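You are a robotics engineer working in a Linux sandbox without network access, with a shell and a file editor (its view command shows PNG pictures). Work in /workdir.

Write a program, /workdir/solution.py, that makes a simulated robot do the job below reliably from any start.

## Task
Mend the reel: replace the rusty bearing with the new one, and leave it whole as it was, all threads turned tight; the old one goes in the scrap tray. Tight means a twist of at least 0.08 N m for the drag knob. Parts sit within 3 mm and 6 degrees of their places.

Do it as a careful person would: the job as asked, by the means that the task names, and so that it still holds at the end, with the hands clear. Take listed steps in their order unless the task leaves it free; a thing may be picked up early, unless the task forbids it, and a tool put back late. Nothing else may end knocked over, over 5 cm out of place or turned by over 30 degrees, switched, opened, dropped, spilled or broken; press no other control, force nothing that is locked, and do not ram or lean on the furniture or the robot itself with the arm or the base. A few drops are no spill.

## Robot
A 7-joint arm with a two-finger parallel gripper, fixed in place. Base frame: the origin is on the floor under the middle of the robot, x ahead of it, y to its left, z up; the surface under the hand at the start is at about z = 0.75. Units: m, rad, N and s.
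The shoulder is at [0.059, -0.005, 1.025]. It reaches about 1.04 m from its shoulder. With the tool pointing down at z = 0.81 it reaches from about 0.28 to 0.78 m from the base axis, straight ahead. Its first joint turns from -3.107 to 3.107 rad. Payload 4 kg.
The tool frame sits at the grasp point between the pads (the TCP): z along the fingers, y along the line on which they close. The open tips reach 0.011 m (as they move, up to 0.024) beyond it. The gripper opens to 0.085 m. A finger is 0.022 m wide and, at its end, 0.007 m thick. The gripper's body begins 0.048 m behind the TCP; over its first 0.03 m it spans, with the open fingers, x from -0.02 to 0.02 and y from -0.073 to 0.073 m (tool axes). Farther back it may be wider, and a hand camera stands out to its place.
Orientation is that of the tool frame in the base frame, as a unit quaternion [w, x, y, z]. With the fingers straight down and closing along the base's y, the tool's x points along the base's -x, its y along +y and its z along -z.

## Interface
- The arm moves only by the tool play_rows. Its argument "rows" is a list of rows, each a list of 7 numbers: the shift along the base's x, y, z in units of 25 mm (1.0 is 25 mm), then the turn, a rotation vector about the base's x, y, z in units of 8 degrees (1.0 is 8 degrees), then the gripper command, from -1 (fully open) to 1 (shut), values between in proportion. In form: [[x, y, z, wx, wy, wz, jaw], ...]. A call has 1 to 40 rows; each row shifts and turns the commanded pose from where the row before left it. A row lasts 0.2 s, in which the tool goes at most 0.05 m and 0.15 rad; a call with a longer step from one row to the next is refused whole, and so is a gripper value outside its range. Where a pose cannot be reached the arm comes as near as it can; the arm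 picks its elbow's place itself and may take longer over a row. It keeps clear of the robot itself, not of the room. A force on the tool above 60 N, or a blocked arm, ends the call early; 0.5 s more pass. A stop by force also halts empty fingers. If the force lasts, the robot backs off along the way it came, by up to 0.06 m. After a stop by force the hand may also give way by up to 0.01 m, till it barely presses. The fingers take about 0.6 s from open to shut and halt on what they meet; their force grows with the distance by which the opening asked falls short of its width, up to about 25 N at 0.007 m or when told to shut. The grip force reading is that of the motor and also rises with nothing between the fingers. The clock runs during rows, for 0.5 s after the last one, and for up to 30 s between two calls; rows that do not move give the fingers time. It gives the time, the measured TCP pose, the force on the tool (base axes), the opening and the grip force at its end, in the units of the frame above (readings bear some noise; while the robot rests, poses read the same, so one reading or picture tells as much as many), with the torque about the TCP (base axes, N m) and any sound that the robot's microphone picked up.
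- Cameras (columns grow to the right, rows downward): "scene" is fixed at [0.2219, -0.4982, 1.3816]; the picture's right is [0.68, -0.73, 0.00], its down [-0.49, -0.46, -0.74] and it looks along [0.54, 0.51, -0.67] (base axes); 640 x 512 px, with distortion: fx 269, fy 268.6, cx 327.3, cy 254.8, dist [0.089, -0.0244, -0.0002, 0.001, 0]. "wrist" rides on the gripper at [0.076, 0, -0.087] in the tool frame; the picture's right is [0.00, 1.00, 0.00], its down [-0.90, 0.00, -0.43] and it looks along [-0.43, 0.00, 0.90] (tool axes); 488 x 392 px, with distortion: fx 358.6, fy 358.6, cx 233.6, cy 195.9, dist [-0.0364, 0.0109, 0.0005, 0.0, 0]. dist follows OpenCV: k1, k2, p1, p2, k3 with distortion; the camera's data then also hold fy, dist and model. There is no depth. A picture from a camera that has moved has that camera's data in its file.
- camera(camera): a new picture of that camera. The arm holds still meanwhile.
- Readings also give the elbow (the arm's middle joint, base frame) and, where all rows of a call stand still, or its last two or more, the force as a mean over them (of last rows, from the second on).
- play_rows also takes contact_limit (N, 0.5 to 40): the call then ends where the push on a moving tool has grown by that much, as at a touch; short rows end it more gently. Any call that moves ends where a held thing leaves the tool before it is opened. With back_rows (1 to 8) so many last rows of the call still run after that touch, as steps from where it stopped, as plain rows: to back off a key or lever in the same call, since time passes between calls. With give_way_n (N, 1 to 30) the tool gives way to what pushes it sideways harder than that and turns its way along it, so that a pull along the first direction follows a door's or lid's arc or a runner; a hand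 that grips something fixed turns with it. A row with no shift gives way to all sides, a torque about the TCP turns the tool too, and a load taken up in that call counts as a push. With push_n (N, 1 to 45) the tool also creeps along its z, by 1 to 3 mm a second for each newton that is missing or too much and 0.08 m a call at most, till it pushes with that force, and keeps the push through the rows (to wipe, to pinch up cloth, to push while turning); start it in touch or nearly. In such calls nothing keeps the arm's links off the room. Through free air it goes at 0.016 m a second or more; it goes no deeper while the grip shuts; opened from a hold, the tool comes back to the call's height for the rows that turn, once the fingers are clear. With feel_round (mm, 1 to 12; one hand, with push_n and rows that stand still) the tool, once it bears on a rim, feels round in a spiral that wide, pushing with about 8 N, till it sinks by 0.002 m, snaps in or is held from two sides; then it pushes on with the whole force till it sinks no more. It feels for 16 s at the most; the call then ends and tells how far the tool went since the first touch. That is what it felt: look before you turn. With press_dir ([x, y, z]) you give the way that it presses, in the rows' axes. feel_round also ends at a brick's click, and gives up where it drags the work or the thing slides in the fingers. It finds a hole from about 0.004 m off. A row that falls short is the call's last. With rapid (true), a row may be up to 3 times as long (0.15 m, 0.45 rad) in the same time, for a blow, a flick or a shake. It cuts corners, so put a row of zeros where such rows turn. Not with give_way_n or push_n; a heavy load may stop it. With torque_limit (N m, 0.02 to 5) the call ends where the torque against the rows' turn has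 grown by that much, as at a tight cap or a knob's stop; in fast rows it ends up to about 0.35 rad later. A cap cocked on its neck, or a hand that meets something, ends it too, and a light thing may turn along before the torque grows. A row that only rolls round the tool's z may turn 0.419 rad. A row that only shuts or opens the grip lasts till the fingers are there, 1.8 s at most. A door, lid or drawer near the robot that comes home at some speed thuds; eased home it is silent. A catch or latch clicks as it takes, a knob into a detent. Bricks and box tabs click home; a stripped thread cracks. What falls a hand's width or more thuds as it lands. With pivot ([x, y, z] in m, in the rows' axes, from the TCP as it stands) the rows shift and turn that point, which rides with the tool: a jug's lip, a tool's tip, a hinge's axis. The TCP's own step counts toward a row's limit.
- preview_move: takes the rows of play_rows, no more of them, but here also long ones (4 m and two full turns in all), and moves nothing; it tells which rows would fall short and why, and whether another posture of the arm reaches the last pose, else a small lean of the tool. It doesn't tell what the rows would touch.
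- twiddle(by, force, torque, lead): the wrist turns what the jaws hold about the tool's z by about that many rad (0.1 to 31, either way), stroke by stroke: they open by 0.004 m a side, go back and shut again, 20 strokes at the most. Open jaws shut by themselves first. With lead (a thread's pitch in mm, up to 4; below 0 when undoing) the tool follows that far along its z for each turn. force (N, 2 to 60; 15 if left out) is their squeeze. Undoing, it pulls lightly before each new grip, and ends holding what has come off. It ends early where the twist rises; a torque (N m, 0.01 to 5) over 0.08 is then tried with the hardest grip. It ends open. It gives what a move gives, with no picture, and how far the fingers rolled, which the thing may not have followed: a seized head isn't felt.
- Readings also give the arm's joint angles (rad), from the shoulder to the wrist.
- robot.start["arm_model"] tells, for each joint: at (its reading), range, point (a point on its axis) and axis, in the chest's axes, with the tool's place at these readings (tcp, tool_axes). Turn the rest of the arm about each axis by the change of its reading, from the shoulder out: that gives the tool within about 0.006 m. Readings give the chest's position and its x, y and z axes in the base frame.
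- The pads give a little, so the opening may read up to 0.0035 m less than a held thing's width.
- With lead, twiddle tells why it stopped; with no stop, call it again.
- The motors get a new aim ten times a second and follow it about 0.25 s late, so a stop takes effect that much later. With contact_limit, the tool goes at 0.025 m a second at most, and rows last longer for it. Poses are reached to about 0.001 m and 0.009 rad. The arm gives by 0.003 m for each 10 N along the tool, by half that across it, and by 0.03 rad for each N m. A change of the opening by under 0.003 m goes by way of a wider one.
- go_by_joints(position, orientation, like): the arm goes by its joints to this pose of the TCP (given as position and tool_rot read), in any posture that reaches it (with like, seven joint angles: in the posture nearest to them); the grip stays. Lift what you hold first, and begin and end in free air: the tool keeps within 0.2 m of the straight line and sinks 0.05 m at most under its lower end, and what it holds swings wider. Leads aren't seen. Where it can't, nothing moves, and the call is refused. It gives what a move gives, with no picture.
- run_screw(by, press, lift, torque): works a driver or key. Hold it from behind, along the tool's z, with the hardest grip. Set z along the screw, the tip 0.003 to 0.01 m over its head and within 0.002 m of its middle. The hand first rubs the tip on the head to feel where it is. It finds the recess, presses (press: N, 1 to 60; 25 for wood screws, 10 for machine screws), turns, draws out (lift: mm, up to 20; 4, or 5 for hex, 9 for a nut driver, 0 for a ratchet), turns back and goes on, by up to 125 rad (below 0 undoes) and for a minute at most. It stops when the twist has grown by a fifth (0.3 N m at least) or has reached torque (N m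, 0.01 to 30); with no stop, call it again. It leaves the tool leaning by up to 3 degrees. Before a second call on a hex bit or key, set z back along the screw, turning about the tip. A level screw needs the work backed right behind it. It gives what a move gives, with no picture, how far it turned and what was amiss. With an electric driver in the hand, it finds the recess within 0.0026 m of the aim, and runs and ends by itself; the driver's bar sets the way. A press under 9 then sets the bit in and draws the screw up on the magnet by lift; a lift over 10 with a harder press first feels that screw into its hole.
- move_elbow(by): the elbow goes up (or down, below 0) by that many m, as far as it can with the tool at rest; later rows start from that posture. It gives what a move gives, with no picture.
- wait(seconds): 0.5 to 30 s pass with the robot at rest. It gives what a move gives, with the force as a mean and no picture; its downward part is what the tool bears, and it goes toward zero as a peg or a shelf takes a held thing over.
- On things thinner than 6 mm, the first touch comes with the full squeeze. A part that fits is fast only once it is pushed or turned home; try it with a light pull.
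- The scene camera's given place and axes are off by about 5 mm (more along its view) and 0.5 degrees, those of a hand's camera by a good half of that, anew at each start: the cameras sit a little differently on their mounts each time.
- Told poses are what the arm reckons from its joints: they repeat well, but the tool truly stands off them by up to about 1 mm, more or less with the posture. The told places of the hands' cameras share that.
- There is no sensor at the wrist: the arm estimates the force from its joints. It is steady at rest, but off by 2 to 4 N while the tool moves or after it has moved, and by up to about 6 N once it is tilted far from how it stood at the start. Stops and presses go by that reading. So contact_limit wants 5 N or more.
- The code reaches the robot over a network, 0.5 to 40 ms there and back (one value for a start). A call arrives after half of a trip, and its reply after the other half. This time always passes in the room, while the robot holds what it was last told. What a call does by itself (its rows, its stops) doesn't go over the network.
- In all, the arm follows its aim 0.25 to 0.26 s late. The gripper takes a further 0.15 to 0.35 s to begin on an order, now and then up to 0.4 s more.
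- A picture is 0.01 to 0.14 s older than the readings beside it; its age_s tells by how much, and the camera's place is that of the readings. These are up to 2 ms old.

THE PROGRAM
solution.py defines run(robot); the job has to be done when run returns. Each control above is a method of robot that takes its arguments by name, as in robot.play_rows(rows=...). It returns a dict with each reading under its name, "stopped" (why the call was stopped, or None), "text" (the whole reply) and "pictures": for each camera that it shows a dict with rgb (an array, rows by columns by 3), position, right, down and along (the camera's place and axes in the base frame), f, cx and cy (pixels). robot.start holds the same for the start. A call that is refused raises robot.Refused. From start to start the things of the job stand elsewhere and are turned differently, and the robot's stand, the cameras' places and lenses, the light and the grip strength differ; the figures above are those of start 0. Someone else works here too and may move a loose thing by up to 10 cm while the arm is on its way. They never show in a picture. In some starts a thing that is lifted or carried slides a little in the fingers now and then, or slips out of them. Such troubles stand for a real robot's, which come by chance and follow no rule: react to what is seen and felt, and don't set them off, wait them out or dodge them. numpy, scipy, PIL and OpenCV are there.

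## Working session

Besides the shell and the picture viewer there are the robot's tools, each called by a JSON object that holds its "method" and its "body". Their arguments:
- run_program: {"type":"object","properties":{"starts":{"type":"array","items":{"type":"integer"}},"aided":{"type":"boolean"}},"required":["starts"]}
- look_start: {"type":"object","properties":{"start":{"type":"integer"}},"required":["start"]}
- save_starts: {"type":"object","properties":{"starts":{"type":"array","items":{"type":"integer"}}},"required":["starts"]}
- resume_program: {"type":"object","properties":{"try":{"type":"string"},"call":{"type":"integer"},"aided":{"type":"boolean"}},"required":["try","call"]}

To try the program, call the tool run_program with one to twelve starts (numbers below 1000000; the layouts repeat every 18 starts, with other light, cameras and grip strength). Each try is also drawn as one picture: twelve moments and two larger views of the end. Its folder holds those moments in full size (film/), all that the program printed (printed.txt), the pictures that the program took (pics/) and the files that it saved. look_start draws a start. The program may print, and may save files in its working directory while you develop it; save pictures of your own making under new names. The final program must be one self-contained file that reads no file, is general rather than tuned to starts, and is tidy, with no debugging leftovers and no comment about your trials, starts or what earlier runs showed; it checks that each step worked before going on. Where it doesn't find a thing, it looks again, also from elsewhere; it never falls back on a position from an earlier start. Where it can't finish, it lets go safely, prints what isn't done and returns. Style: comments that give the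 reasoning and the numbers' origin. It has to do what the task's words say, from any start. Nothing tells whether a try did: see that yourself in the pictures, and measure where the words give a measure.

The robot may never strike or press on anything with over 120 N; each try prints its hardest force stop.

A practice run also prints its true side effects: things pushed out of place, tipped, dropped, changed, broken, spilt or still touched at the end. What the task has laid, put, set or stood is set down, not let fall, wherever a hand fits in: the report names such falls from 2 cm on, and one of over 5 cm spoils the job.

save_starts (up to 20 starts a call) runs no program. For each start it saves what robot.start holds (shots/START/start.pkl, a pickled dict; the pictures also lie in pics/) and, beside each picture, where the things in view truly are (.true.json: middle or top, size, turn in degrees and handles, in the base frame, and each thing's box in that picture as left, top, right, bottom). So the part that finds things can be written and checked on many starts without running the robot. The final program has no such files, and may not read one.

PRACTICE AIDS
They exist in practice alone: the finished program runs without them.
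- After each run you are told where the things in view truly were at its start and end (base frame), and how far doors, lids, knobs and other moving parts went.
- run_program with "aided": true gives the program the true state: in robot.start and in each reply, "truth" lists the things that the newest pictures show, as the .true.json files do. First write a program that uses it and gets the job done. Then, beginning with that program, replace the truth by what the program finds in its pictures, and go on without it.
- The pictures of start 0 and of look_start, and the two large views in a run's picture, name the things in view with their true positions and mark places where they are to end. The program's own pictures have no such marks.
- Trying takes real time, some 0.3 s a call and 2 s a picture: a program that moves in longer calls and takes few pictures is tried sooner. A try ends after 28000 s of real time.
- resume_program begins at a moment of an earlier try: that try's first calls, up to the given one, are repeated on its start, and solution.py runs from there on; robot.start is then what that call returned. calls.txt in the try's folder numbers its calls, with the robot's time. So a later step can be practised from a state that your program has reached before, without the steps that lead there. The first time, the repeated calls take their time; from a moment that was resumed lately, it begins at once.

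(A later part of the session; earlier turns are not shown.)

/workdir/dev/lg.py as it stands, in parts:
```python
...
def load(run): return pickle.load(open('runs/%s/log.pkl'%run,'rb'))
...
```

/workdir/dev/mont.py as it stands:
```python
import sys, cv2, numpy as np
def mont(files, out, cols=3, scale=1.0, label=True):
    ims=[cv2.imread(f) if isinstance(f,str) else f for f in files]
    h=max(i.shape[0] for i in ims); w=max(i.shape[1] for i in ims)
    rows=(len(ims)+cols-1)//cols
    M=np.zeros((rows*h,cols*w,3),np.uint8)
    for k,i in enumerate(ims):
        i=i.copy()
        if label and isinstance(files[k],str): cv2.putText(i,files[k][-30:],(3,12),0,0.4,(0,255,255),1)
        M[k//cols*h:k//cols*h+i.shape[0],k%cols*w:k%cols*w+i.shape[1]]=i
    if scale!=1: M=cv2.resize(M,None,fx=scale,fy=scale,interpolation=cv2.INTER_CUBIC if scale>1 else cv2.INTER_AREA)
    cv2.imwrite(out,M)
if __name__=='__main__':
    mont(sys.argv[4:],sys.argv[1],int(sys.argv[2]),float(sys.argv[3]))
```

```bash
cd /workdir && cat src/e_job.py; cat dev/hook.py dev/build.sh dev/ed.py dev/lg.py
```

```text
# ---------------------------------------------------------------- the job

HOVER = 0.06            # over the gripping height: the finger tips then clear every loose part
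ROOM = 0.008            # around the fingers; enough for the errors of eye and arm together
# A bore takes the shaft from 1.3 mm off, so these aims (mm, hand axes) leave no gaps between them.
# The fingers centre a part along y, which makes x the likelier error.
AIMS = ((0, 0), (1.3, 0), (-1.3, 0), (0, 1.5), (0, -1.5), (1.6, 1.6), (-1.6, -1.6), (1.6, -1.6),
        (-1.6, 1.6), (3, 0), (-3, 0))
# The knob is to hold 0.08 N m, but the arm's reading wavers by 0.1; the fingers yield at 0.45.
TIGHT = 0.25


class Job(Bench):
    """Takes parts up and puts them where they belong."""

    def __init__(self, robot):
        super().__init__(robot)
        self.wing = None                # the knob's yaw on the reel, as it was found

    # ---- taking a part

    def grip_yaw(self, part):
        """The yaw with room for the fingers that is nearest to the one at the reel."""
        pose, usual = self.where(part), self.work_yaw()
        yaws = yaws_at(pose.p, pose.yaw, part.period) if part.period else yaws_at(pose.p, usual, 15)
        obstacles, fingers = self.obstacles(without=part), hand_points(part.clear)

        def merit(yaw):
            hand = Pose(pose.p + [0, 0, part.grip], turn("z", yaw))
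            room = 0 if part in self.on_shaft else self.room(hand(fingers), obstacles)
            return min(room, ROOM), -abs(yaw - usual)

        return max(yaws, key=merit)

    def reach_for(self, part):
        """Bring the open fingers down around a part."""
        def plan():
            pose = self.where(part)
            return pose.p[:2], self.grip_yaw(part), pose.p[2] + part.grip + HOVER

        for _ in range(4):
            self.approach(part, plan, part.clear)
            pose, above = self.where(part), self.arm.aim.p[2]
            lowest = self.ground(part, pose.p) + finger_reach(part.width) + 0.001
            if self.arm.lower(max(pose.p[2] + part.grip, lowest)) and (
                    part in self.on_shaft or self.find(self.look(), part)
                    and np.linalg.norm((self.where(part).p - pose.p)[:2]) < 0.003):
                return
            self.arm.go(dict(z=above, step=0.015))
        raise Failed(f"the fingers do not get round the {part.name}")

    def close_on(self, part):
        self.arm.go(dict(opening=0))
        if abs(self.arm.reading["opening"] - part.width) > 0.004:
            raise Slipped
        x, _, z = (self.arm.hand.inverse() @ self.where(part)).p
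        self.in_hand = Pose([x, 0, z])

    def fetch(self, part):
        """Grip a part and draw it straight up, clear of any shaft or peg."""
        self.reach_for(part)
        if part is KNOB and part in self.on_shaft:
            self.unscrew()
        else:
            self.close_on(part)
        top = self.at[REEL].p[2] + SHAFT_TIP if part in self.on_shaft else self.where(part).p[2] + PEG
        self.forget(part)
        self.held = part
        if not any(self.arm.go(dict(z=top + 0.008 - self.in_hand.p[2], step=0.005), contact_limit=10)
                   for _ in range(3)):
            raise Failed(f"the {part.name} is stuck")
        self.check_held()

    # ---- the knob's thread

    def thread_left(self):
        """How far the knob has to turn to reach its seat."""
        return (self.on_shaft[KNOB].p[2] - KNOB.seat) / PITCH * 360

    def take_wing(self, way):
        """Swing the open fingers round the wing, and grip it where the wrist can turn farthest that way."""
        knob = self.where(KNOB)
        yaw = min(yaws_at(knob.p, knob.yaw, 180), key=lambda y: way * y)
        self.arm.go(dict(opening=KNOB.clear), dict(xy=knob.p[:2], z=knob.p[2] + KNOB.grip), dict(yaw=yaw))
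        self.close_on(KNOB)

    def wind(self, by, swing=22.5, **guards):
        """Turn the gripped knob, up its thread if by > 0; tell whether it went all the way."""
        start, middle = self.arm.yaw, middle_yaw(self.arm.aim.p)
        done = self.arm.go(dict(yaw=np.clip(start + by, middle - 160, middle + 160), swing=swing), **guards)
        turned = self.arm.yaw - start
        self.on_shaft[KNOB] = self.on_shaft[KNOB].nudged([0, 0, PITCH * turned / 360, 0, 0, np.radians(turned)])
        return done

    def comes_free(self):
        """Pull lightly: a thread holds the hand back by 2 mm or more of the first 3."""
        arm, z = self.arm, self.arm.aim.p[2]
        arm.go(dict(z=z + 0.003))
        return arm.aim.p[2] - arm.hand.p[2] < 0.0013 and arm.go(dict(z=z + 0.01, step=0.002), contact_limit=6)

    def unscrew(self):
        if self.wing is None:
            self.wing = self.on_shaft[KNOB].yaw
        while self.thread_left() < 1.5 * THREAD / PITCH * 360:
            self.take_wing(+1)
            self.wind(180)
            if self.comes_free():
                return
        raise Failed("the drag knob does not come off")

    def catch_thread(self):
        """Give the knob its first half turn under a light push, and tell whether the thread took it."""
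        self.on_shaft[KNOB] = Pose([0, 0, KNOB.seat + THREAD], turn("z", self.arm.yaw - self.at[REEL].yaw))
        self.arm.go(dict(z=self.arm.aim.p[2] - 0.001))
        self.wind(-180)
        if self.comes_free():
            self.forget(KNOB)
        return KNOB in self.on_shaft

    def tighten(self):
        """Run the knob down, then creep to its stop, where the twist builds up within 4 degrees."""
        while self.thread_left() > 25:
            self.take_wing(-1)
            self.wind(-min(180, self.thread_left() - 20))
        stalled = np.inf
        for _ in range(12):
            self.take_wing(-1)      # a fresh grip starts from no twist at all
            if not self.wind(-60, swing=1, torque_limit=TIGHT):
                if stalled - self.thread_left() < 4:
                    return          # noise can end a turn too, but not twice at one place
                stalled = self.thread_left()
        raise Failed("the drag knob does not come tight")

    # ---- putting a part somewhere

    def touch_down(self, z):
        """Lower the part till it touches, and tell how far over z its underside has stopped."""
        self.arm.lower(z - 0.005 - self.in_hand.p[2])
        self.check_held()
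        self.look()
        return (self.arm.hand @ self.in_hand).p[2] - z

    def let_go(self, part, opening):
        """Open, rise and see where the part has been left."""
        arm = self.arm
        self.held = None
        arm.go(dict(opening=opening), dict(z=min(arm.aim.p[2] + HOVER, ceiling(arm.aim.p[:2])), step=0.015))
        if not self.find(self.look(), part):
            self.search(part)

    def leave(self, opening):
        """Let go of the part where it stands."""
        part = self.held
        self.at[part] = self.arm.hand @ self.in_hand
        self.let_go(part, opening)

    def free_spot(self, part):
        """The place on the mat, and the yaw, that leave most room, up to 20 mm, around hand and part."""
        axis, usual = self.at[REEL].p[:2], self.work_yaw()
        body, obstacles = hand_points(part.clear, part, Pose([0, 0, -part.grip])), self.obstacles()
        if NEW in self.at:      # the fingers will want to get at it
            obstacles = np.vstack([obstacles, [*self.at[NEW].p[:2], NEW.clear / 2 + 0.005, MAT + 0.048]])
        if part is KNOB and SPOOL in self.on_shaft:     # the spool needs more room, so it chooses first
            obstacles = np.vstack([obstacles, [*self.free_spot(SPOOL)[0], SPOOL.clear / 2, MAT + 0.048]])
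        half = MAT_HALF - part.bulk[0, 2]
        options = []
        for x in np.linspace(-half[0], half[0], 33):
            for y in np.linspace(-half[1], half[1], 19):
                xy = self.mat(np.array([x, y, 0]))[:2]
                for yaw in yaws_at(xy, usual, 90 if part.period else 360):
                    hand = Pose([*xy, MAT + part.grip], turn("z", yaw))
                    room = min(self.room(hand(body), obstacles), *(half - np.abs([x, y])) * 1.5, 0.02,
                               ceiling(xy) - (MAT + SHAFT_TIP + part.grip))
                    options.append((room - 0.03 * np.linalg.norm(xy - axis) - 1e-5 * abs(yaw - usual), xy, yaw))
        return max(options, key=lambda option: option[0])[1:]

    def park(self):
        """Stand the part on the mat."""
        part = self.held
        for _ in range(4):
            self.travel(*self.free_spot(part), MAT + 0.035 - self.in_hand.p[2])
            self.look()
            if self.touch_down(MAT) < 0.006:
                self.leave(min(part.clear, part.width + 0.02))
                return
            for thing in list(self.at):     # something has been put there meanwhile
                self.search(thing)
        raise Failed(f"there is no place for the {part.name}")

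    def in_tray(self, part):
        return within(self.at[TRAY], self.where(part).p, TRAY_INSIDE)

    def scrap(self):
        """Set the old bearing down in the tray, with the fingers square to its sides."""
        def plan():
            tray, usual = self.at[TRAY], self.work_yaw()
            body, obstacles = self.body(0.025), self.obstacles(without=TRAY)
            options = [(tray(np.array([x, 0, TRAY_FLOOR + finger_reach(0)])), yaw)
                       for x in (0, -0.007, 0.007) for yaw in yaws_at(tray.p, tray.yaw, 90)]
            tcp, yaw = max(options, key=lambda option: (
                min(self.room(Pose(option[0], turn("z", option[1]))(body), obstacles), ROOM),
                -abs(option[1] - usual)))
            return tcp[:2], yaw, tcp[2] + 0.11      # from this high the fingers hide none of the tray

        for _ in range(4):
            self.approach(TRAY, plan)
            # The finger tips reach 4 mm below the bearing, and touch first.
            if self.touch_down(self.at[TRAY].p[2] + TRAY_FLOOR) < 0.009:
                self.leave(0.025)       # any wider, and the fingers would wedge in the tray
                if not self.in_tray(OLD):
                    raise Slipped
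                return
        raise Failed("the old bearing does not get down into the tray")

    def refit(self):
        """Slide the part down the shaft to its seat; screw the knob on."""
        part = self.held
        rest = part.seat + THREAD * (part is KNOB)

        def plan():
            reel, yaw = self.at[REEL], self.work_yaw()
            if part is KNOB:    # it comes tight after whole turns, and then stands as it did
                yaw = max(yaws_at(reel.p, reel.yaw + self.wing, 180))
            aside = np.r_[aim, 0] / 1000 - self.in_hand.p
            tcp = reel.p + [0, 0, SHAFT_TIP + MARGIN] + turn("z", yaw) @ aside
            return tcp[:2], yaw, tcp[2]

        for aim in AIMS:
            self.approach(REEL, plan)
            if self.in_hand.tilt > 4:       # it would jam: stand it down and grip it anew
                self.park()
                raise Slipped
            gap = self.touch_down(self.at[REEL].p[2] + rest)
            if 0.003 < gap < SHAFT_TIP - rest - 0.004:      # it is on the shaft, and only caught
                gap = self.touch_down(self.at[REEL].p[2] + rest)
            if gap < 0.003 and (part is not KNOB or self.catch_thread()):
                break
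        else:
            raise Failed(f"the {part.name} does not go on the shaft")
        self.held = None
        if part is KNOB:
            self.tighten()
        else:
            self.on_shaft[part] = Pose([0, 0, rest])
        self.let_go(part, part.clear)
        if part not in self.on_shaft or self.on_shaft[part].p[2] > part.seat + 0.003:
            raise Slipped

    # ---- the whole

    def move(self, part, put):
        """Take a part and put it away; if it is lost on the way, find it and begin again."""
        for _ in range(5):
            try:
                self.fetch(part)
                put()
                return
            except Slipped:
                self.held = None
                self.arm.rest(1.5)      # it may still be rolling
                self.arm.go(dict(opening=part.clear))
                self.search(part)
                if part is OLD and self.in_tray(part):
                    return
        raise Failed(f"the {part.name} keeps slipping")

    def withdraw(self):
        """Put down what is still held, and take the hand away from the work."""
        if self.held:
            with suppress(Failed, Slipped, self.robot.Refused):
                self.park()
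        self.held = None
        with suppress(Failed, Slipped, self.robot.Refused):
            self.arm.go(dict(opening=max(self.arm.opening, self.arm.reading["opening"] + 0.004)))
            if REEL in self.at:
                self.travel(*self.overlook(self.at[REEL].p[:2]))


def run(robot):
    job = Job(robot)
    steps = [("take the drag knob off", KNOB, job.park),
             ("take the spool off", SPOOL, job.park),
             ("put the rusty bearing in the tray", OLD, job.scrap),
             ("fit the new bearing", NEW, job.refit),
             ("put the spool back", SPOOL, job.refit),
             ("screw the drag knob tight", KNOB, job.refit)]
    try:
        job.survey()
        while steps:
            job.move(*steps[0][1:])
            steps.pop(0)
        print("The reel is mended, and the rusty bearing lies in the tray.")
    except (Failed, robot.Refused) as why:
        print(f"Stopped, because {why}. Not done: {'; '.join(step[0] for step in steps)}.")
    job.withdraw()


# ================================================================ dev hook (not part of the final program)
import pickle, time, traceback
_run = run
_NAMES = {NEW: 'new bearing', OLD: 'rusty bearing', SPOOL: 'reel spool', KNOB: 'drag knob', TRAY: 'scrap tray'}
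_f = lambda v, k=1000: ' '.join('%.1f' % (x * k) for x in v)


class _Logged:
    def __init__(s, robot):
        s.r = robot; s.start = robot.start; s.Refused = robot.Refused; s.log = []; s.out = open('trace.txt', 'w'); s.n = 0
        s.now = {k: v for k, v in robot.start.items() if k not in ('pictures', 'truth')}; s.truth = robot.start.get('truth', []); s.stack = []; s.job = None; s.seen = {}

    def say(s, *a, loud=False):
        line = '%3d %5.1f ' % (s.n, s.now['time_s']) + ' '.join(str(x) for x in a)
        s.out.write(line + '\n'); s.out.flush()
        if loud: print(line[:200])

    def T(s, name):
        for t in s.truth:
            if t['name'] == name and 'centre' in t: return t

    def __getattr__(s, name):
        def call(**kw):
            r = getattr(s.r, name)(**kw); s.n += 1
            if name == 'camera':
                s.truth = r.get('truth', []); j = s.job
                state = dict(mount=j.mount, at={k.name: (v.p, v.R) for k, v in j.at.items()}, on={k.name: (v.p, v.R) for k, v in j.on_shaft.items()},
                             held=j.held and j.held.name, in_hand=j.in_hand and (j.in_hand.p, j.in_hand.R), tall=j.tall, mat=j.mat and (j.mat.p, j.mat.R))
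                s.log.append(dict(tag='/'.join(s.stack), n=s.n, pic=r['pictures'][kw['camera']], truth=s.truth, now=s.now, state=state))
                s.say('picture', len(s.log) - 1, '/'.join(s.stack))
                for t in s.truth:
                    if 'centre' in t and t['name'] in ('new bearing', 'scrap tray', 'fishing reel', 'reel spool', 'drag knob', 'rusty bearing'):
                        if j.held and _NAMES[j.held] == t['name']: s.seen.pop(t['name'], None); continue
                        o = s.seen.get(t['name'])
                        if o and np.linalg.norm(np.array(o['centre']) - t['centre']) > 0.008: s.say('TRUE MOVE', t['name'], o['centre'], t['centre'], t.get('yaw'), t.get('tilt'), loud=True)
                        s.seen[t['name']] = t
            else:
                s.now = {k: v for k, v in r.items() if k not in ('pictures', 'truth')}
                extra = [x for x in r['text'].split('\n') if not x.startswith(('chest', 'elbow', 'time_s', 'position', 'tool_rot', 'contact_f', 'wrist_t', 'opening', 'finger_f', 'joint', 'mean'))]
                w, x, y, z = r['tool_rot']; R = Rotation.from_quat([x, y, z, w]).as_matrix() @ OVER
                s.say('  ', s.stack[-1] if s.stack else '', name, len(kw.get('rows', [])), {k: v for k, v in kw.items() if k not in ('rows', 'like', 'position', 'orientation')} or '',
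                      'p', _f(r['position']), 'yaw %.1f' % (Pose([0, 0, 0], R).yaw % 360), 'q7 %.0f' % np.degrees(r['joint angles'][6]), 'F', _f(r['contact_force'], 1), 'Tz', r['wrist_torque'][2], 'o', r['opening'], ' | '.join(extra)[:150])
                if any(w in r['text'] for w in ('left the', 'out of reach', 'blocked', 'above 60')) or r['stopped'] and 'line' not in r['text'] and 'torque' not in r['stopped']: s.say('EVENT', '/'.join(s.stack), _f(r['position']), extra, loud=True)
            return r
        return call


def run(robot):
    L = _Logged(robot)

    def wrap(name):
        f = getattr(Job, name)
        def g(self, *a, **k):
            L.job = self
            tag = name + ''.join(':' + x.name.split()[0] for x in a if isinstance(x, Thing))
            quiet = name in ('find', 'feel')
            if not quiet: L.stack.append(tag)
            t0 = time.process_time(); before = self.in_hand
            try:
                r = f(self, *a, **k)
            except (Failed, Slipped) as e:
                if not getattr(e, 'told', 0): e.told = 1; L.say('RAISED', type(e).__name__, e, '/'.join(L.stack), loud=True)
                raise
            finally:
                if not quiet: L.stack.pop()
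            if name == 'find':
                th = a[1]; msg = 'not found'
                t = L.T(_NAMES.get(th, 'fishing reel'))
                if r:
                    p = self.where(th); msg = 'at ' + _f(p.p) + ' yaw %.1f' % p.yaw + (' on shaft' if th in self.on_shaft else '')
                    if t and th is not REEL: msg += ' err ' + _f(p(np.array([0, 0, th.bulk[0, 3] / 2])) - t['centre'])
                L.say('find', th.name, msg, 'true', t and (t['centre'], t['yaw'], t['tilt']), 'cpu %.1f' % (time.process_time() - t0))
            if name == 'feel':
                t = L.T(_NAMES[self.held]); slid = abs(self.in_hand.p[2] - before.p[2]) > 0.003
                L.say('feel', self.held.name, _f(self.in_hand.p), 'true', t and (_f(self.arm.hand.inverse()(np.array(t['centre'])) - [0, 0, self.held.bulk[0, 3] / 2]), t['tilt']), loud=slid)
            if name in ('touch_down', 'comes_free', 'catch_thread'): L.say(name, r)
            if name == 'calibrate': L.say('calibrated', _f(self.at[REEL].p), self.at[REEL].yaw, _f(self.mount))
            return r
        setattr(Job, name, g)

    for name in ('find', 'feel', 'survey', 'calibrate', 'search', 'approach', 'reach_for', 'close_on', 'fetch', 'take_wing', 'wind', 'comes_free', 'unscrew', 'catch_thread',
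                 'tighten', 'touch_down', 'let_go', 'park', 'scrap', 'refit', 'move', 'withdraw', 'travel', 'right', 'nudge'):
        if hasattr(Job, name): wrap(name)
    try:
        _run(L)
    except Exception:
        print(traceback.format_exc()[-900:])
    finally:
        L.say('end, cpu %.0f' % time.process_time(), loud=True)
        pickle.dump(L.log, open('log.pkl', 'wb'))
# sh dev/build.sh [final]
cat /workdir/src/*.py > /workdir/dev/main.py
if [ "$1" = final ]; then cp /workdir/dev/main.py /workdir/solution.py; else cat /workdir/dev/main.py /workdir/dev/hook.py > /workdir/solution.py; fi
def sub(path, old, new, count=1):
    s=open(path).read()
    assert s.count(old)>=1, (path, old)
    open(path,'w').write(s.replace(old,new,count))
def between(path,a,b,new):
    s=open(path).read(); i=s.index(a); j=s.index(b,i); open(path,'w').write(s[:i]+new+s[j:])
A='/workdir/src/a_things.py'; B='/workdir/src/b_vision.py'; C='/workdir/src/c_hand.py'; D='/workdir/src/d_bench.py'; E='/workdir/src/e_job.py'
import sys,time; sys.path.insert(0,'dev')
from t2 import *
TH={t.name:t for t in (REEL,TRAY,KNOB,SPOOL,NEW,OLD)}
def load(run): return pickle.load(open('runs/%s/log.pkl'%run,'rb'))
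def job(l):
    r=R(); r.start=l['now']; b=Job(r); s=l['state']; b.mount=s['mount']; b.at={TH[k]:Pose(*v) for k,v in s['at'].items()}; b.on_shaft={TH[k]:Pose(*v) for k,v in s['on'].items()}
    b.held=s['held'] and TH[s['held']]; b.in_hand=s['in_hand'] and Pose(*s['in_hand']); b.tall=s['tall']; b.mat=s['mat'] and Pose(*s['mat'])
    return b,view(l,b.mount)
def draw(v,pts,im,s=1,c=(0,255,255)):
    for u in v.project(pts): cv2.circle(im,tuple(np.round((u+.5)*s-.5).astype(int).tolist()),1,c,-1)
def big(l,s=1): return cv2.resize(cv2.cvtColor(l['pic']['rgb'],cv2.COLOR_RGB2BGR),None,fx=s,fy=s,interpolation=cv2.INTER_CUBIC)
```

View /workdir/dev/m1.png

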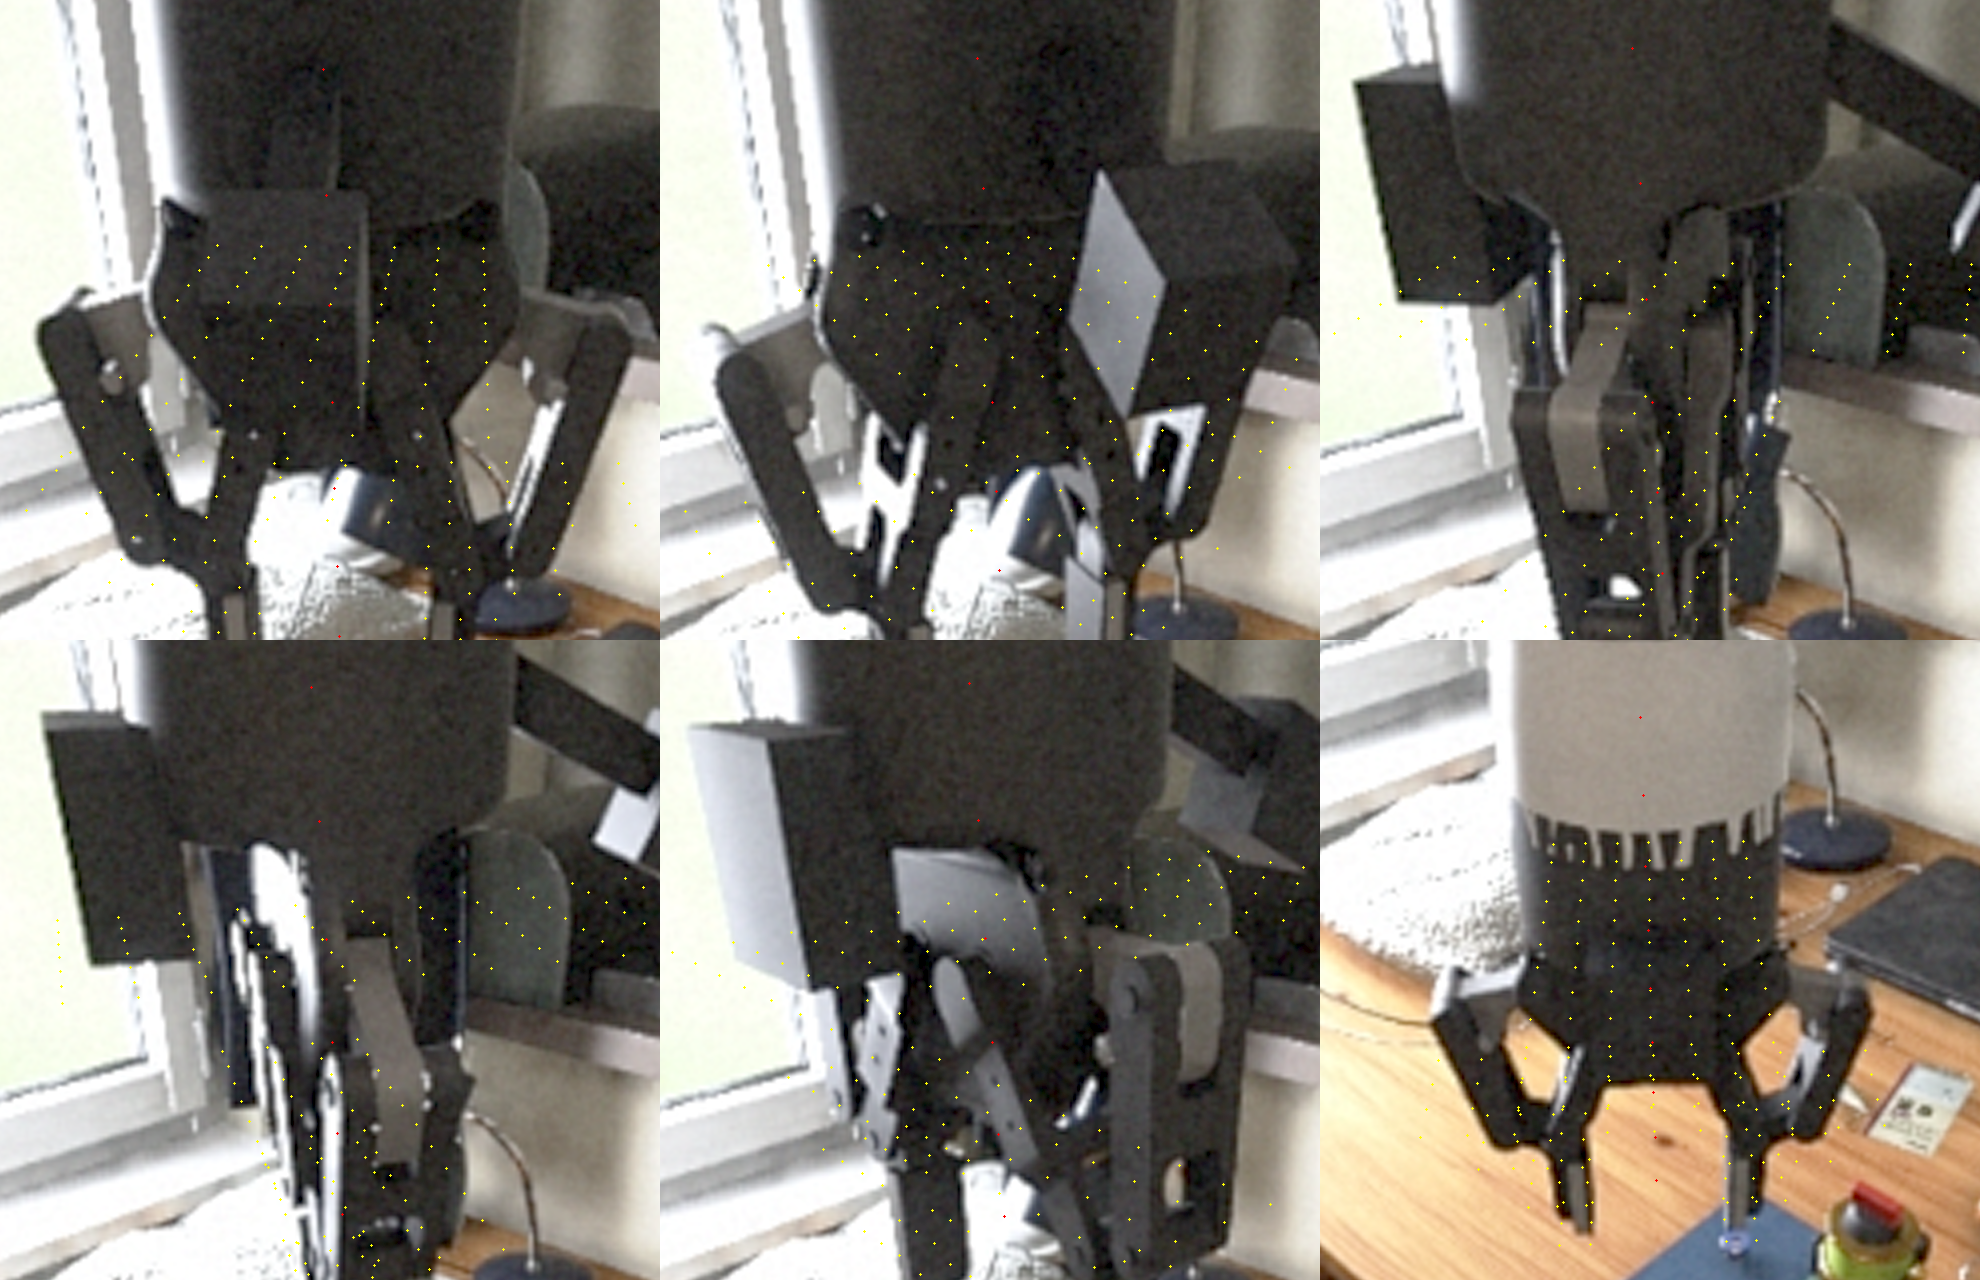

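```bash
cd /workdir && ls . dev runs runs/017_start0 runs/016_start7 && cat dev/t5.py dev/t2.py dev/show.py && grep -n "RAISED\|EVENT\|TRUE MOVE" runs/016_start*/trace.txt | cut -c1-220
```

```text
.:
dev
pics
runs
shots
solution.py
src
start0

dev:
aided.py
build.sh
cols.py
common.py
core.py
data.py
dims.pkl
dims.py
ed.py
hook.py
lg.py
look.py
m1.png
m2.png
m3.png
main.py
mont.py
mounts.pkl
show.py
t1.py
t2.py
t3.py
t4.py
t5.py
vis.py

runs:
002_start0
003_start0
004_start0
005_start0
006_start0
007_start0
008_start0
009_start0
010_start0
011_start0
012_start1
012_start2
012_start5
013_start0
013_start11
013_start12
013_start3
013_start4
013_start6
013_start7
013_start9
014_start0
015_start0
015_start12
015_start17
016_start1
016_start11
016_start2
016_start3
016_start4
016_start5
016_start6
016_start7
016_start8
016_start9
017_start0

runs/016_start7:
calls.txt
film
film.png
log.pkl
pics
printed.txt
solution.py
trace.txt

runs/017_start0:
calls.txt
film
film.png
log.pkl
pics
printed.txt
solution.py
import sys,time; sys.path.insert(0,'dev')
from t2 import *
ims=[]
for n,L in logs('runs/01[23]*'):
    b0=bench(n,L); r=R(); r.start=L[0]['now']; b=Job(r); b.mount=b0.mount; b.at=b0.at
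    V=[view(l,b.mount) for l in L if l['tag'] in('overview','calib')]; b.chart(V); k=b.at[REEL]
    for th in (TRAY,NEW): assert any(b.find(v,th) for v in V)
    out=n
    for part in (KNOB,SPOOL):
        b.forget(part); b.held=part; b.in_hand=Pose([0,0,-part.grip]); t=time.process_time(); xy,yaw=b.free_spot(part)
        room=b.room(Pose([*xy,MAT+part.grip],turn('z',yaw))(b.body(part.clear)),b.obstacles())
        out+=f' | {f((xy-k.p[:2])*1000)} yaw {yaw:.0f} room {room*1000:.0f} {time.process_time()-t:.1f}s'; b.at[part]=Pose([*xy,MAT],turn('z',yaw))
    b.held=None; out+=f' grip yaws {[round(b.grip_yaw(p)) for p in (NEW,SPOOL,KNOB)]}'
    b.forget(OLD); b.held=OLD; b.in_hand=Pose([0,0,-OLD.grip]); tray=b.at[TRAY]
    out+=' tray '+' '.join(f"{y:.0f}:"+'/'.join('%.0f'%(1000*b.room(Pose(tray(np.array([x,0,.0285])),turn('z',y))(b.body(.025)),b.obstacles(without=TRAY))) for x in (-.007,0,.007)) for y in yaws_at(tray.p,tray.yaw,90))
    print(out)
    im=np.zeros((320,320,3),np.uint8); px=lambda p:tuple(np.round((np.array(p[:2])-k.p[:2])*500+160).astype(int)[::-1].tolist())
    for o in b.obstacles(): cv2.circle(im,px(o),max(1,int(o[2]*500)),(255,255,255) if o[3]>1 else (0,255,0),1)
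    cv2.polylines(im,[np.array([px(b.mat(np.r_[MAT_HALF*s,0])) for s in((1,1),(1,-1),(-1,-1),(-1,1))])],True,(255,0,0)); cv2.putText(im,n,(3,12),0,.4,(0,255,255)); ims.append(im)
mont(ims,'dev/m1.png',4,1)
import sys,time; sys.path.insert(0,'dev')
from main import *; from data import *; from mont import mont
f=lambda v: ' '.join('%5.1f'%x for x in v)
def hand(l):
    q=l['now']['tool_rot']; return Pose(l['now']['position'],Rotation.from_quat([*q[1:],q[0]]).as_matrix()@OVER)
def view(l,mount=None): return View(l['pic'],mount,hand(l),l['now']['opening'])
class R: pass
def bench(n,L):
    r=R(); r.start=L[0]['now']; b=Bench(r); m,p,Rr=pickle.load(open('dev/mounts.pkl','rb'))[n]; b.mount=m; b.at[REEL]=Pose(p,Rr); return b
NAMES={NEW:'new bearing',OLD:'rusty bearing',SPOOL:'reel spool',KNOB:'drag knob',TRAY:'scrap tray'}
def true(l,th):
    t=T(l,NAMES[th]); return None if t is None else np.r_[t['centre'][:2],t['centre'][2]-th.bulk[0,3]/2]
if __name__=='__main__':
  ims=[]
  for n,L in logs('runs/01[23]*'):
    b=bench(n,L); V=[view(l,b.mount) for l in L if l['tag'] in('overview','calib')]; t=time.process_time(); b.chart(V); k=b.at[REEL]
    off=k.p-np.r_[T(L[0],'drag knob')['centre'][:2],.76]
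    out=f"{n} {time.process_time()-t:.1f}s mat {f((b.mat.p-k.p)[:2]*1000)} {b.mat.yaw:.0f} tall {len(b.tall)} ymax {((b.tall[:,1]-k.p[1])*1000)[b.tall[:,1]<k.p[1]-.1].max():.0f}"
    for th in(TRAY,NEW):
        out+=' | '+th.name
        for v in V:
            b.at.pop(th,None); out+=' %.0f'%(np.linalg.norm(b.at[th].p-true(L[0],th)-off)*1000) if b.find(v,th) else ' -'
    print(out)
    out='    base only:'
    for v in V[1:]: r=fit([v],REEL.outlines,k,LEVEL); out+=' |'+f((r.pose.p-k.p)[:2]*1000)+' %.2f'%r.support[0]
    out+='  new:'
    for l in L:
        if l['tag'] in('look new bearing','at new bearing'):
            b.at.pop(NEW,None); v=view(l,b.mount); ok=b.find(v,NEW); out+=' |'+f((b.at[NEW].p-true(l,NEW)-off)*1000)+' z%.1f'%((fit([v],NEW.outlines,b.at[NEW],ANY_HEIGHT).pose.p[2]-.768)*1000) if ok else ' | -'
    print(out)
    im=np.zeros((320,320,3),np.uint8); px=lambda p:tuple(np.round((np.array(p[:2])-k.p[:2])*400+160).astype(int)[::-1].tolist())
    for o in b.obstacles(): cv2.circle(im,px(o),max(1,int(o[2]*400)),(255,255,255) if o[3]>1 else (0,255,0),1)
    cv2.polylines(im,[np.array([px(b.mat(np.r_[MAT_HALF*s,0])) for s in((1,1),(1,-1),(-1,-1),(-1,1))])],True,(255,0,0)); cv2.putText(im,n,(3,12),0,.4,(0,255,255)); ims.append(im)
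  mont(ims,'dev/m1.png',6,1)
import sys; sys.path.insert(0,'dev')
import pickle,cv2,numpy as np
from mont import mont
L=pickle.load(open('runs/%s/log.pkl'%sys.argv[1],'rb')); ims=[]
for i in eval(sys.argv[2]):
    l=L[i]; im=cv2.cvtColor(l['pic']['rgb'],cv2.COLOR_RGB2BGR).copy(); cv2.putText(im,str(i)+' '+l['tag'][-34:],(3,18),0,.6,(0,255,255),2); ims.append(im)
mont(ims,'dev/m1.png',int(sys.argv[3]) if len(sys.argv)>3 else 4,float(sys.argv[4]) if len(sys.argv)>4 else .7)
runs/016_start1/trace.txt:127: 93 189.4 RAISED Failed the old bearing is stuck move:old/fetch:old
runs/016_start5/trace.txt:92: 69 154.4 EVENT move:drag/park/touch_down 604.2 -219.4 834.8 ['stopped in row 3: the held thing left the tool; the commanded pose is now the measured one']
runs/016_start5/trace.txt:93: 69 154.4 RAISED Slipped  move:drag/park/touch_down
runs/016_start5/trace.txt:188:133 262.1 EVENT move:spool/refit/approach:reel/travel 550.8 -270.9 982.6 ['stopped in row 7: the held thing left the tool; the commanded pose is now the measured one']
runs/016_start5/trace.txt:189:133 262.1 RAISED Slipped  move:spool/refit/approach:reel/travel
runs/016_start7/trace.txt:191:134 252.7 TRUE MOVE drag knob [0.597, -0.402, 0.773] [0.545, -0.399, 0.773] 90.0 0
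runs/016_start7/trace.txt:215:152 289.4 RAISED Failed the fingers do not get round the drag knob move:drag/fetch:drag/reach_for:drag
runs/016_start9/trace.txt:186:130 261.2 TRUE MOVE drag knob [0.651, -0.12, 0.773] [0.593, -0.153, 0.773] 155.0 0
```

```bash
cd /workdir && sed -n 108,135p runs/016_start1/trace.txt | cut -c1-260; echo; sed -n 186,216p runs/016_start7/trace.txt | cut -c1-230; echo; sed -n 180,196p runs/016_start9/trace.txt | cut -c1-230
```

```text
 81 170.7 picture 11 move:spool/park
 81 170.7 feel spool 0.6 0.0 -45.4 true ('0.7 0.2 -45.3', 0)
 82 173.7    touch_down play_rows 11 {'contact_limit': 6} p 491.6 -256.8 805.2 yaw 270.6 q7 86 F 0.4 -1.4 0.8 Tz -0.01 o 0.0528 stopped in row 11: the force on the tool changed by as much as was asked; the commanded pose now lies on the row's line, as far alon
 83 173.7 picture 12 move:spool/park/touch_down
 83 173.7 feel spool 0.6 0.0 -45.1 true ('0.2 0.4 -45.2', 0)
 83 173.7 touch_down 5.454466683751935e-05
 84 175.7    let_go:spool play_rows 5  p 490.7 -256.2 864.9 yaw 270.2 q7 89 F -0.6 -0.4 -0.9 Tz -0.19 o 0.0732 
 85 175.7 picture 13 move:spool/park/let_go:spool
 85 175.7 find spool at 491.0 -257.3 760.0 yaw -92.4 err -1.0 -0.3 0.0 true ([0.492, -0.257, 0.784], -90.0, 0) cpu 0.0
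 86 178.2    travel play_rows 9  p 573.5 -369.4 955.7 yaw 270.2 q7 109 F -0.7 -0.4 -0.6 Tz -0.05 o 0.0404 
 87 178.2 picture 14 move:old/fetch:old/reach_for:old/approach:old
 87 178.2 find reel at 573.2 -369.6 760.0 yaw -0.1 true ([0.588, -0.366, 0.842], -90.0, 0) cpu 0.0
 87 178.2 find old bearing at 573.2 -369.6 876.0 yaw 0.6 on shaft err -0.8 0.4 0.5 true ([0.574, -0.37, 0.879], -90.0, 0) cpu 0.1
 88 179.6    travel play_rows 4  p 573.2 -370.1 956.1 yaw 270.0 q7 109 F -0.2 -0.8 1.2 Tz 0.0 o 0.0404 
 89 183.4    reach_for:old play_rows 16 {'contact_limit': 6} p 573.1 -370.0 896.2 yaw 270.0 q7 106 F -0.5 -0.4 1.3 Tz 0.09 o 0.0404 
 90 184.5    close_on:old play_rows 1  p 573.5 -369.7 896.3 yaw 270.0 q7 106 F 2.2 -1.0 1.0 Tz 0.02 o 0.0208 
 91 187.0    fetch:old play_rows 12 {'contact_limit': 10} p 573.7 -369.9 928.0 yaw 270.0 q7 107 F 2.9 -1.4 0.2 Tz -0.07 o 0.0208 stopped in row 10: the force on the tool changed by as much as was asked; the commanded pose now lies on the row's line, as far alo
 92 188.2    fetch:old play_rows 5 {'contact_limit': 10} p 573.8 -370.0 927.7 yaw 270.0 q7 107 F 1.8 -2.1 0.9 Tz -0.06 o 0.0208 stopped in row 3: the force on the tool changed by as much as was asked; the commanded pose now lies on the row's line, as far along
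 93 189.4    fetch:old play_rows 5 {'contact_limit': 10} p 573.6 -369.7 929.1 yaw 270.0 q7 108 F 3.3 -2.6 0.5 Tz -0.09 o 0.0208 stopped in row 3: the force on the tool changed by as much as was asked; the commanded pose now lies on the row's line, as far along
 93 189.4 RAISED Failed the old bearing is stuck move:old/fetch:old
 94 192.0    travel play_rows 8  p 476.1 -422.4 843.4 yaw 270.0 q7 110 F 0.4 -0.6 0.6 Tz 0.0 o 0.0208 
 95 192.0 picture 15 withdraw/park
 95 192.0 feel old bearing -0.2 0.0 -21.0 true ('-0.4 -0.1 -20.9', 0)
 96 196.1    touch_down play_rows 18 {'contact_limit': 6} p 475.5 -422.5 783.8 yaw 270.0 q7 108 F 0.5 -0.4 2.8 Tz -0.03 o 0.0208 stopped in row 17: the force on the tool changed by as much as was asked; the commanded pose now lies on the row's line, as far alo
 97 196.1 picture 16 withdraw/park/touch_down
 97 196.1 feel old bearing -0.2 0.0 -20.7 true ('-0.5 0.5 -20.3', 0)
 97 196.1 touch_down 0.003062838845635185
 98 198.2    let_go:old play_rows 5  p 476.2 -422.7 844.4 yaw 270.0 q7 110 F 0.6 -0.8 0.7 Tz -0.08 o 0.04 

131 247.5 picture 28 move:drag/fetch:drag/reach_for:drag/approach:drag
131 247.5 find drag knob at 596.7 -401.3 760.0 yaw -90.5 err -0.3 0.7 0.0 true ([0.597, -0.402, 0.773], 90.0, 0) cpu 0.0
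132 248.9    travel play_rows 4  p 596.5 -401.1 859.8 yaw 269.7 q7 105 F -0.2 -0.4 -1.1 Tz -0.01 o 0.048 
133 252.7    reach_for:drag play_rows 16 {'contact_limit': 6} p 596.6 -401.1 799.6 yaw 269.7 q7 102 F -3.1 1.5 -1.2 Tz 0.0 o 0.048 
134 252.7 picture 29 move:drag/fetch:drag/reach_for:drag
134 252.7 TRUE MOVE drag knob [0.597, -0.402, 0.773] [0.545, -0.399, 0.773] 90.0 0
134 252.7 find drag knob not found true ([0.545, -0.399, 0.773], 90.0, 0) cpu 0.2
135 254.4    reach_for:drag play_rows 5  p 596.6 -400.9 860.0 yaw 269.7 q7 105 F -1.3 -0.9 -0.1 Tz -0.02 o 0.048 
136 255.6    travel play_rows 3  p 596.4 -401.1 860.0 yaw 269.7 q7 105 F -1.2 -0.9 0.5 Tz 0.01 o 0.048 
137 255.6 picture 30 move:drag/fetch:drag/reach_for:drag/approach:drag
137 255.6 find drag knob at 544.5 -397.8 760.0 yaw 90.3 err -0.5 1.2 0.0 true ([0.545, -0.399, 0.773], 90.0, 0) cpu 0.4
138 262.8    travel play_rows 31  p 544.4 -398.4 949.4 yaw 90.2 q7 -71 F -1.2 -1.3 -0.3 Tz -0.02 o 0.048 
139 262.8 picture 31 move:drag/fetch:drag/reach_for:drag/approach:drag
139 262.8 find drag knob at 545.0 -398.7 760.0 yaw 89.9 err 0.0 0.3 0.0 true ([0.545, -0.399, 0.773], 90.0, 0) cpu 0.0
140 264.2    travel play_rows 4  p 544.5 -399.2 948.6 yaw 89.7 q7 -72 F -1.7 -1.2 -0.2 Tz 0.0 o 0.048 
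141 268.3    reach_for:drag play_rows 34 {'contact_limit': 6} p 544.4 -399.4 879.2 yaw 89.8 q7 -75 F -1.9 -0.2 -0.6 Tz 0.11 o 0.048 stopped in row 18: the force on the tool changed by as much as was asked; the commanded pose now l
142 269.8    reach_for:drag play_rows 5  p 544.7 -399.2 948.6 yaw 89.8 q7 -71 F -1.0 1.1 -2.1 Tz -0.01 o 0.048 
143 271.0    travel play_rows 3  p 544.5 -399.4 948.2 yaw 89.8 q7 -71 F -0.8 1.0 -1.9 Tz 0.04 o 0.048 
144 271.0 picture 32 move:drag/fetch:drag/reach_for:drag/approach:drag
144 271.0 find drag knob at 545.2 -398.5 760.0 yaw 90.3 err 0.2 0.5 0.0 true ([0.545, -0.399, 0.773], 90.0, 0) cpu 0.0
145 272.4    travel play_rows 4  p 545.2 -399.0 949.3 yaw 90.3 q7 -71 F -0.7 0.0 -1.8 Tz -0.02 o 0.048 
146 277.5    reach_for:drag play_rows 34 {'contact_limit': 6} p 544.8 -399.1 851.2 yaw 90.0 q7 -76 F -0.6 0.4 -2.1 Tz -0.01 o 0.048 stopped in row 23: the force on the tool changed by as much as was asked; the commanded pose now l
147 279.4    reach_for:drag play_rows 7  p 544.7 -397.9 950.5 yaw 90.5 q7 -71 F -0.5 1.8 0.4 Tz 0.0 o 0.048 
148 280.6    travel play_rows 3  p 544.6 -398.3 950.4 yaw 90.5 q7 -71 F -0.7 1.2 0.1 Tz -0.02 o 0.048 
149 280.6 picture 33 move:drag/fetch:drag/reach_for:drag/approach:drag
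149 280.6 find drag knob at 544.9 -398.7 760.0 yaw 90.1 err -0.1 0.3 0.0 true ([0.545, -0.399, 0.773], 90.0, 0) cpu 0.0
150 282.0    travel play_rows 4  p 544.5 -398.2 949.5 yaw 90.0 q7 -71 F -0.6 0.8 -0.6 Tz 0.04 o 0.048 
151 287.5    reach_for:drag play_rows 34 {'contact_limit': 6} p 544.5 -399.0 845.0 yaw 89.8 q7 -76 F -0.9 -1.2 0.1 Tz 0.11 o 0.048 stopped in row 25: the force on the tool changed by as much as was asked; the commanded pose now li
152 289.4    reach_for:drag play_rows 7  p 544.8 -398.5 949.1 yaw 90.0 q7 -71 F -0.8 0.4 -0.9 Tz 0.0 o 0.048 
152 289.4 RAISED Failed the fingers do not get round the drag knob move:drag/fetch:drag/reach_for:drag
153 290.4    withdraw play_rows 1  p 544.7 -398.5 949.1 yaw 90.0 q7 -71 F -0.6 0.2 -0.4 Tz 0.01 o 0.0519 

126 256.1    travel play_rows 17  p 653.8 -118.3 859.2 yaw 179.4 q7 9 F -0.5 -1.0 2.9 Tz 0.16 o 0.0483 
127 256.1 picture 28 move:drag/fetch:drag/reach_for:drag/approach:drag
127 256.1 find drag knob at 654.1 -118.6 760.0 yaw 179.4 err 3.1 1.5 0.0 true ([0.651, -0.12, 0.773], 180.0, 0) cpu 0.0
128 257.5    travel play_rows 4  p 653.8 -118.4 858.7 yaw 179.4 q7 9 F -1.2 -0.6 1.7 Tz 0.12 o 0.0483 
129 261.2    reach_for:drag play_rows 16 {'contact_limit': 6} p 653.7 -119.2 798.7 yaw 179.4 q7 8 F -1.4 2.3 1.3 Tz 0.16 o 0.0483 
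130 261.2 picture 29 move:drag/fetch:drag/reach_for:drag
130 261.2 TRUE MOVE drag knob [0.651, -0.12, 0.773] [0.593, -0.153, 0.773] 155.0 0
130 261.2 find drag knob not found true ([0.593, -0.153, 0.773], 155.0, 0) cpu 0.2
131 262.9    reach_for:drag play_rows 4  p 653.6 -119.0 858.9 yaw 179.4 q7 8 F -2.6 0.0 1.3 Tz 0.13 o 0.0483 
132 264.0    travel play_rows 3  p 653.6 -119.4 858.5 yaw 179.4 q7 8 F -1.9 0.2 1.4 Tz 0.15 o 0.0483 
133 264.0 picture 30 move:drag/fetch:drag/reach_for:drag/approach:drag
133 264.0 find drag knob at 593.0 -152.9 760.0 yaw 155.3 err -0.0 0.1 0.0 true ([0.593, -0.153, 0.773], 155.0, 0) cpu 0.3
134 266.3    travel play_rows 7  p 592.7 -153.3 859.7 yaw 155.3 q7 -8 F -0.4 -0.9 1.5 Tz 0.18 o 0.0483 
135 266.3 picture 31 move:drag/fetch:drag/reach_for:drag/approach:drag
135 266.3 find drag knob at 593.0 -154.4 760.0 yaw 156.6 err 0.0 -1.4 0.0 true ([0.593, -0.153, 0.773], 155.0, 0) cpu 0.0
136 267.7    travel play_rows 4  p 593.5 -154.5 859.1 yaw 156.8 q7 -6 F -0.7 0.2 2.9 Tz 0.22 o 0.0483 
137 271.4    reach_for:drag play_rows 16 {'contact_limit': 6} p 593.5 -154.2 798.8 yaw 156.8 q7 -6 F -2.4 1.6 -0.8 Tz 0.16 o 0.0483 
```

```bash
cd /workdir && cat runs/017_start0/solution.py | tail -40; cat dev/data.py; python3 - <<'E'
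import pickle
L=pickle.load(open('runs/016_start7/log.pkl','rb'))
for t in L[1]['truth']: print({k:v for k,v in t.items() if k not in('box','boxes')})
E
```

```text
    def withdraw(self):
        """Put down what is still held, and take the hand away from the work."""
        if self.held:
            with suppress(Failed, Slipped, self.robot.Refused):
                self.park()
        self.held = None
        with suppress(Failed, Slipped, self.robot.Refused):
            self.arm.go(dict(opening=max(self.arm.opening, self.arm.reading["opening"] + 0.004)))
            if REEL in self.at:
                self.travel(*self.overlook(self.at[REEL].p[:2]))


def run(robot):
    job = Job(robot)
    steps = [("take the drag knob off", KNOB, job.park),
             ("take the spool off", SPOOL, job.park),
             ("put the rusty bearing in the tray", OLD, job.scrap),
             ("fit the new bearing", NEW, job.refit),
             ("put the spool back", SPOOL, job.refit),
             ("screw the drag knob tight", KNOB, job.refit)]
    try:
        job.survey()
        while steps:
            job.move(*steps[0][1:])
            steps.pop(0)
        print("The reel is mended, and the rusty bearing lies in the tray.")
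    except (Failed, robot.Refused) as why:
        print(f"Stopped, because {why}. Not done: {'; '.join(step[0] for step in steps)}.")
    job.withdraw()

import pickle
def run(robot):
    a=Arm(robot); out=[]
    p=robot.start['pictures']['scene']; c=np.array(p['position'])
    xy=np.array([0.42,-0.30]); a.swing_to(xy,1.2,bearing_of(xy)+60)
    view=np.degrees(np.arctan2(*(xy-c[:2])[::-1]))
    for yaw,pitch,o,z in ((view,0,.048,1.25),(view+90,0,.048,1.25),(view+180,0,.048,1.25),(view+180,0,.028,1.25),(view+180,0,.075,1.25),(view+180,0,.048,1.12)):
        a.go(dict(yaw=yaw,pitch=pitch,opening=o,z=z)); r=robot.camera(camera='scene'); out.append(dict(pic=r['pictures']['scene'],now=a.reading))
    pickle.dump(out,open('log.pkl','wb'))
import pickle,glob,numpy as np
def logs(pat):
    for d in sorted(glob.glob(pat)):
        try: yield d.split('/')[1],pickle.load(open(d+'/log.pkl','rb'))
        except FileNotFoundError: pass
def T(l,n):
    for t in l['truth']:
        if t['name']==n and 'centre' in t: return t
{'name': 'new bearing', 'centre': [0.56, -0.135, 0.771], 'size': [0.022, 0.021, 0.007], 'yaw': -90.0, 'tilt': 0, 'foot_top_z': [0.768, 0.775]}
{'name': 'reel spool', 'centre': [0.525, -0.27, 0.89], 'size': [0.058, 0.058, 0.048], 'yaw': -90.0, 'tilt': 0, 'foot_top_z': [0.866, 0.914]}
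{'name': 'drag knob', 'centre': [0.525, -0.27, 0.927], 'size': [0.036, 0.034, 0.026], 'yaw': -90.0, 'tilt': 0, 'foot_top_z': [0.914, 0.94]}
{'name': 'scrap tray', 'top': [0.46, -0.405, 0.764], 'size': [0.068, 0.052], 'yaw': -90.0}
{'name': 'fishing reel', 'centre': [0.539, -0.267, 0.842], 'size': [0.147, 0.122, 0.164], 'yaw': -90.0, 'tilt': 0, 'foot_top_z': [0.76, 0.924]}
{'name': 'reel work board', 'centre': [0.515, -0.27, 0.761], 'size': [0.36, 0.22, 0.022], 'yaw': -90.0, 'tilt': 0, 'foot_top_z': [0.75, 0.772]}
{'name': 'scrap tray', 'centre': [0.46, -0.405, 0.768], 'size': [0.08, 0.064, 0.016], 'yaw': -90.0, 'tilt': 0, 'foot_top_z': [0.76, 0.776]}
{'name': 'scale hook', 'centre': [0.681, -0.283, 0.757], 'moves': 'turns', 'axis': [-0.26, 0.0, 0.97], 'pivot': [0.704, -0.284, 0.763], 'now': -0.1, 'shut_open': [-100.0, 100.0]}
```

```bash
cd /workdir && for d in runs/01[56]*; do echo -n "$d: "; grep " touch_down [-0-9]" $d/trace.txt | awk '{printf "%.1f ", $4*1000}'; echo -n " | slides: "; grep -c " feel " $d/printed.txt; done; for d in runs/01[56]*; do grep " feel " $d/printed.txt | sed "s/^/${d#runs/} /" | cut -c1-120; done
```

```text
runs/015_start0: 0.3 -0.6 3.4 -0.5 0.5 -2.1  | slides: 1
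runs/015_start12: 1.1 0.7 4.3 0.3 -0.1 -1.1  | slides: 0
runs/015_start17: 1.6 1.0 3.7 0.2 0.2 -0.6  | slides: 1
runs/016_start1: 0.7 0.1 3.1  | slides: 1
runs/016_start11: -0.7 0.8 6.3 39.3 0.5 -0.2 1.0  | slides: 0
runs/016_start2: -1.7 0.7 3.6 0.2 0.1 -0.7  | slides: 0
runs/016_start3: -1.2 0.7 6.8 23.8 13.7 -0.2 39.0 -0.4 -0.7  | slides: 0
runs/016_start4: 0.6 1.5 4.1 44.6 46.9 47.6 0.5 -1.0 -0.6  | slides: 0
runs/016_start5: 1.0 0.7 3.5 -0.8 0.3 0.2  | slides: 0
runs/016_start6: -0.8 0.1 6.0 0.1 -0.5 5.9 5.7 2.1  | slides: 0
runs/016_start7: -0.6 0.5 2.6 0.3 -0.5  | slides: 0
runs/016_start8: 0.2 -0.3 2.2 48.5 48.1 0.8 0.1 0.3  | slides: 0
runs/016_start9: -0.3 0.7 3.6 0.7 0.1 -0.8  | slides: 0
015_start0  80 179.8 feel spool 0.2 0.0 -47.3 true ('-0.3 0.5 -47.6', 1)
015_start17 127 262.6 feel spool 0.7 0.0 -45.8 true ('0.3 -0.4 -46.0', 1)
016_start1  81 170.7 feel spool 0.6 0.0 -45.4 true ('0.7 0.2 -45.3', 0)
```

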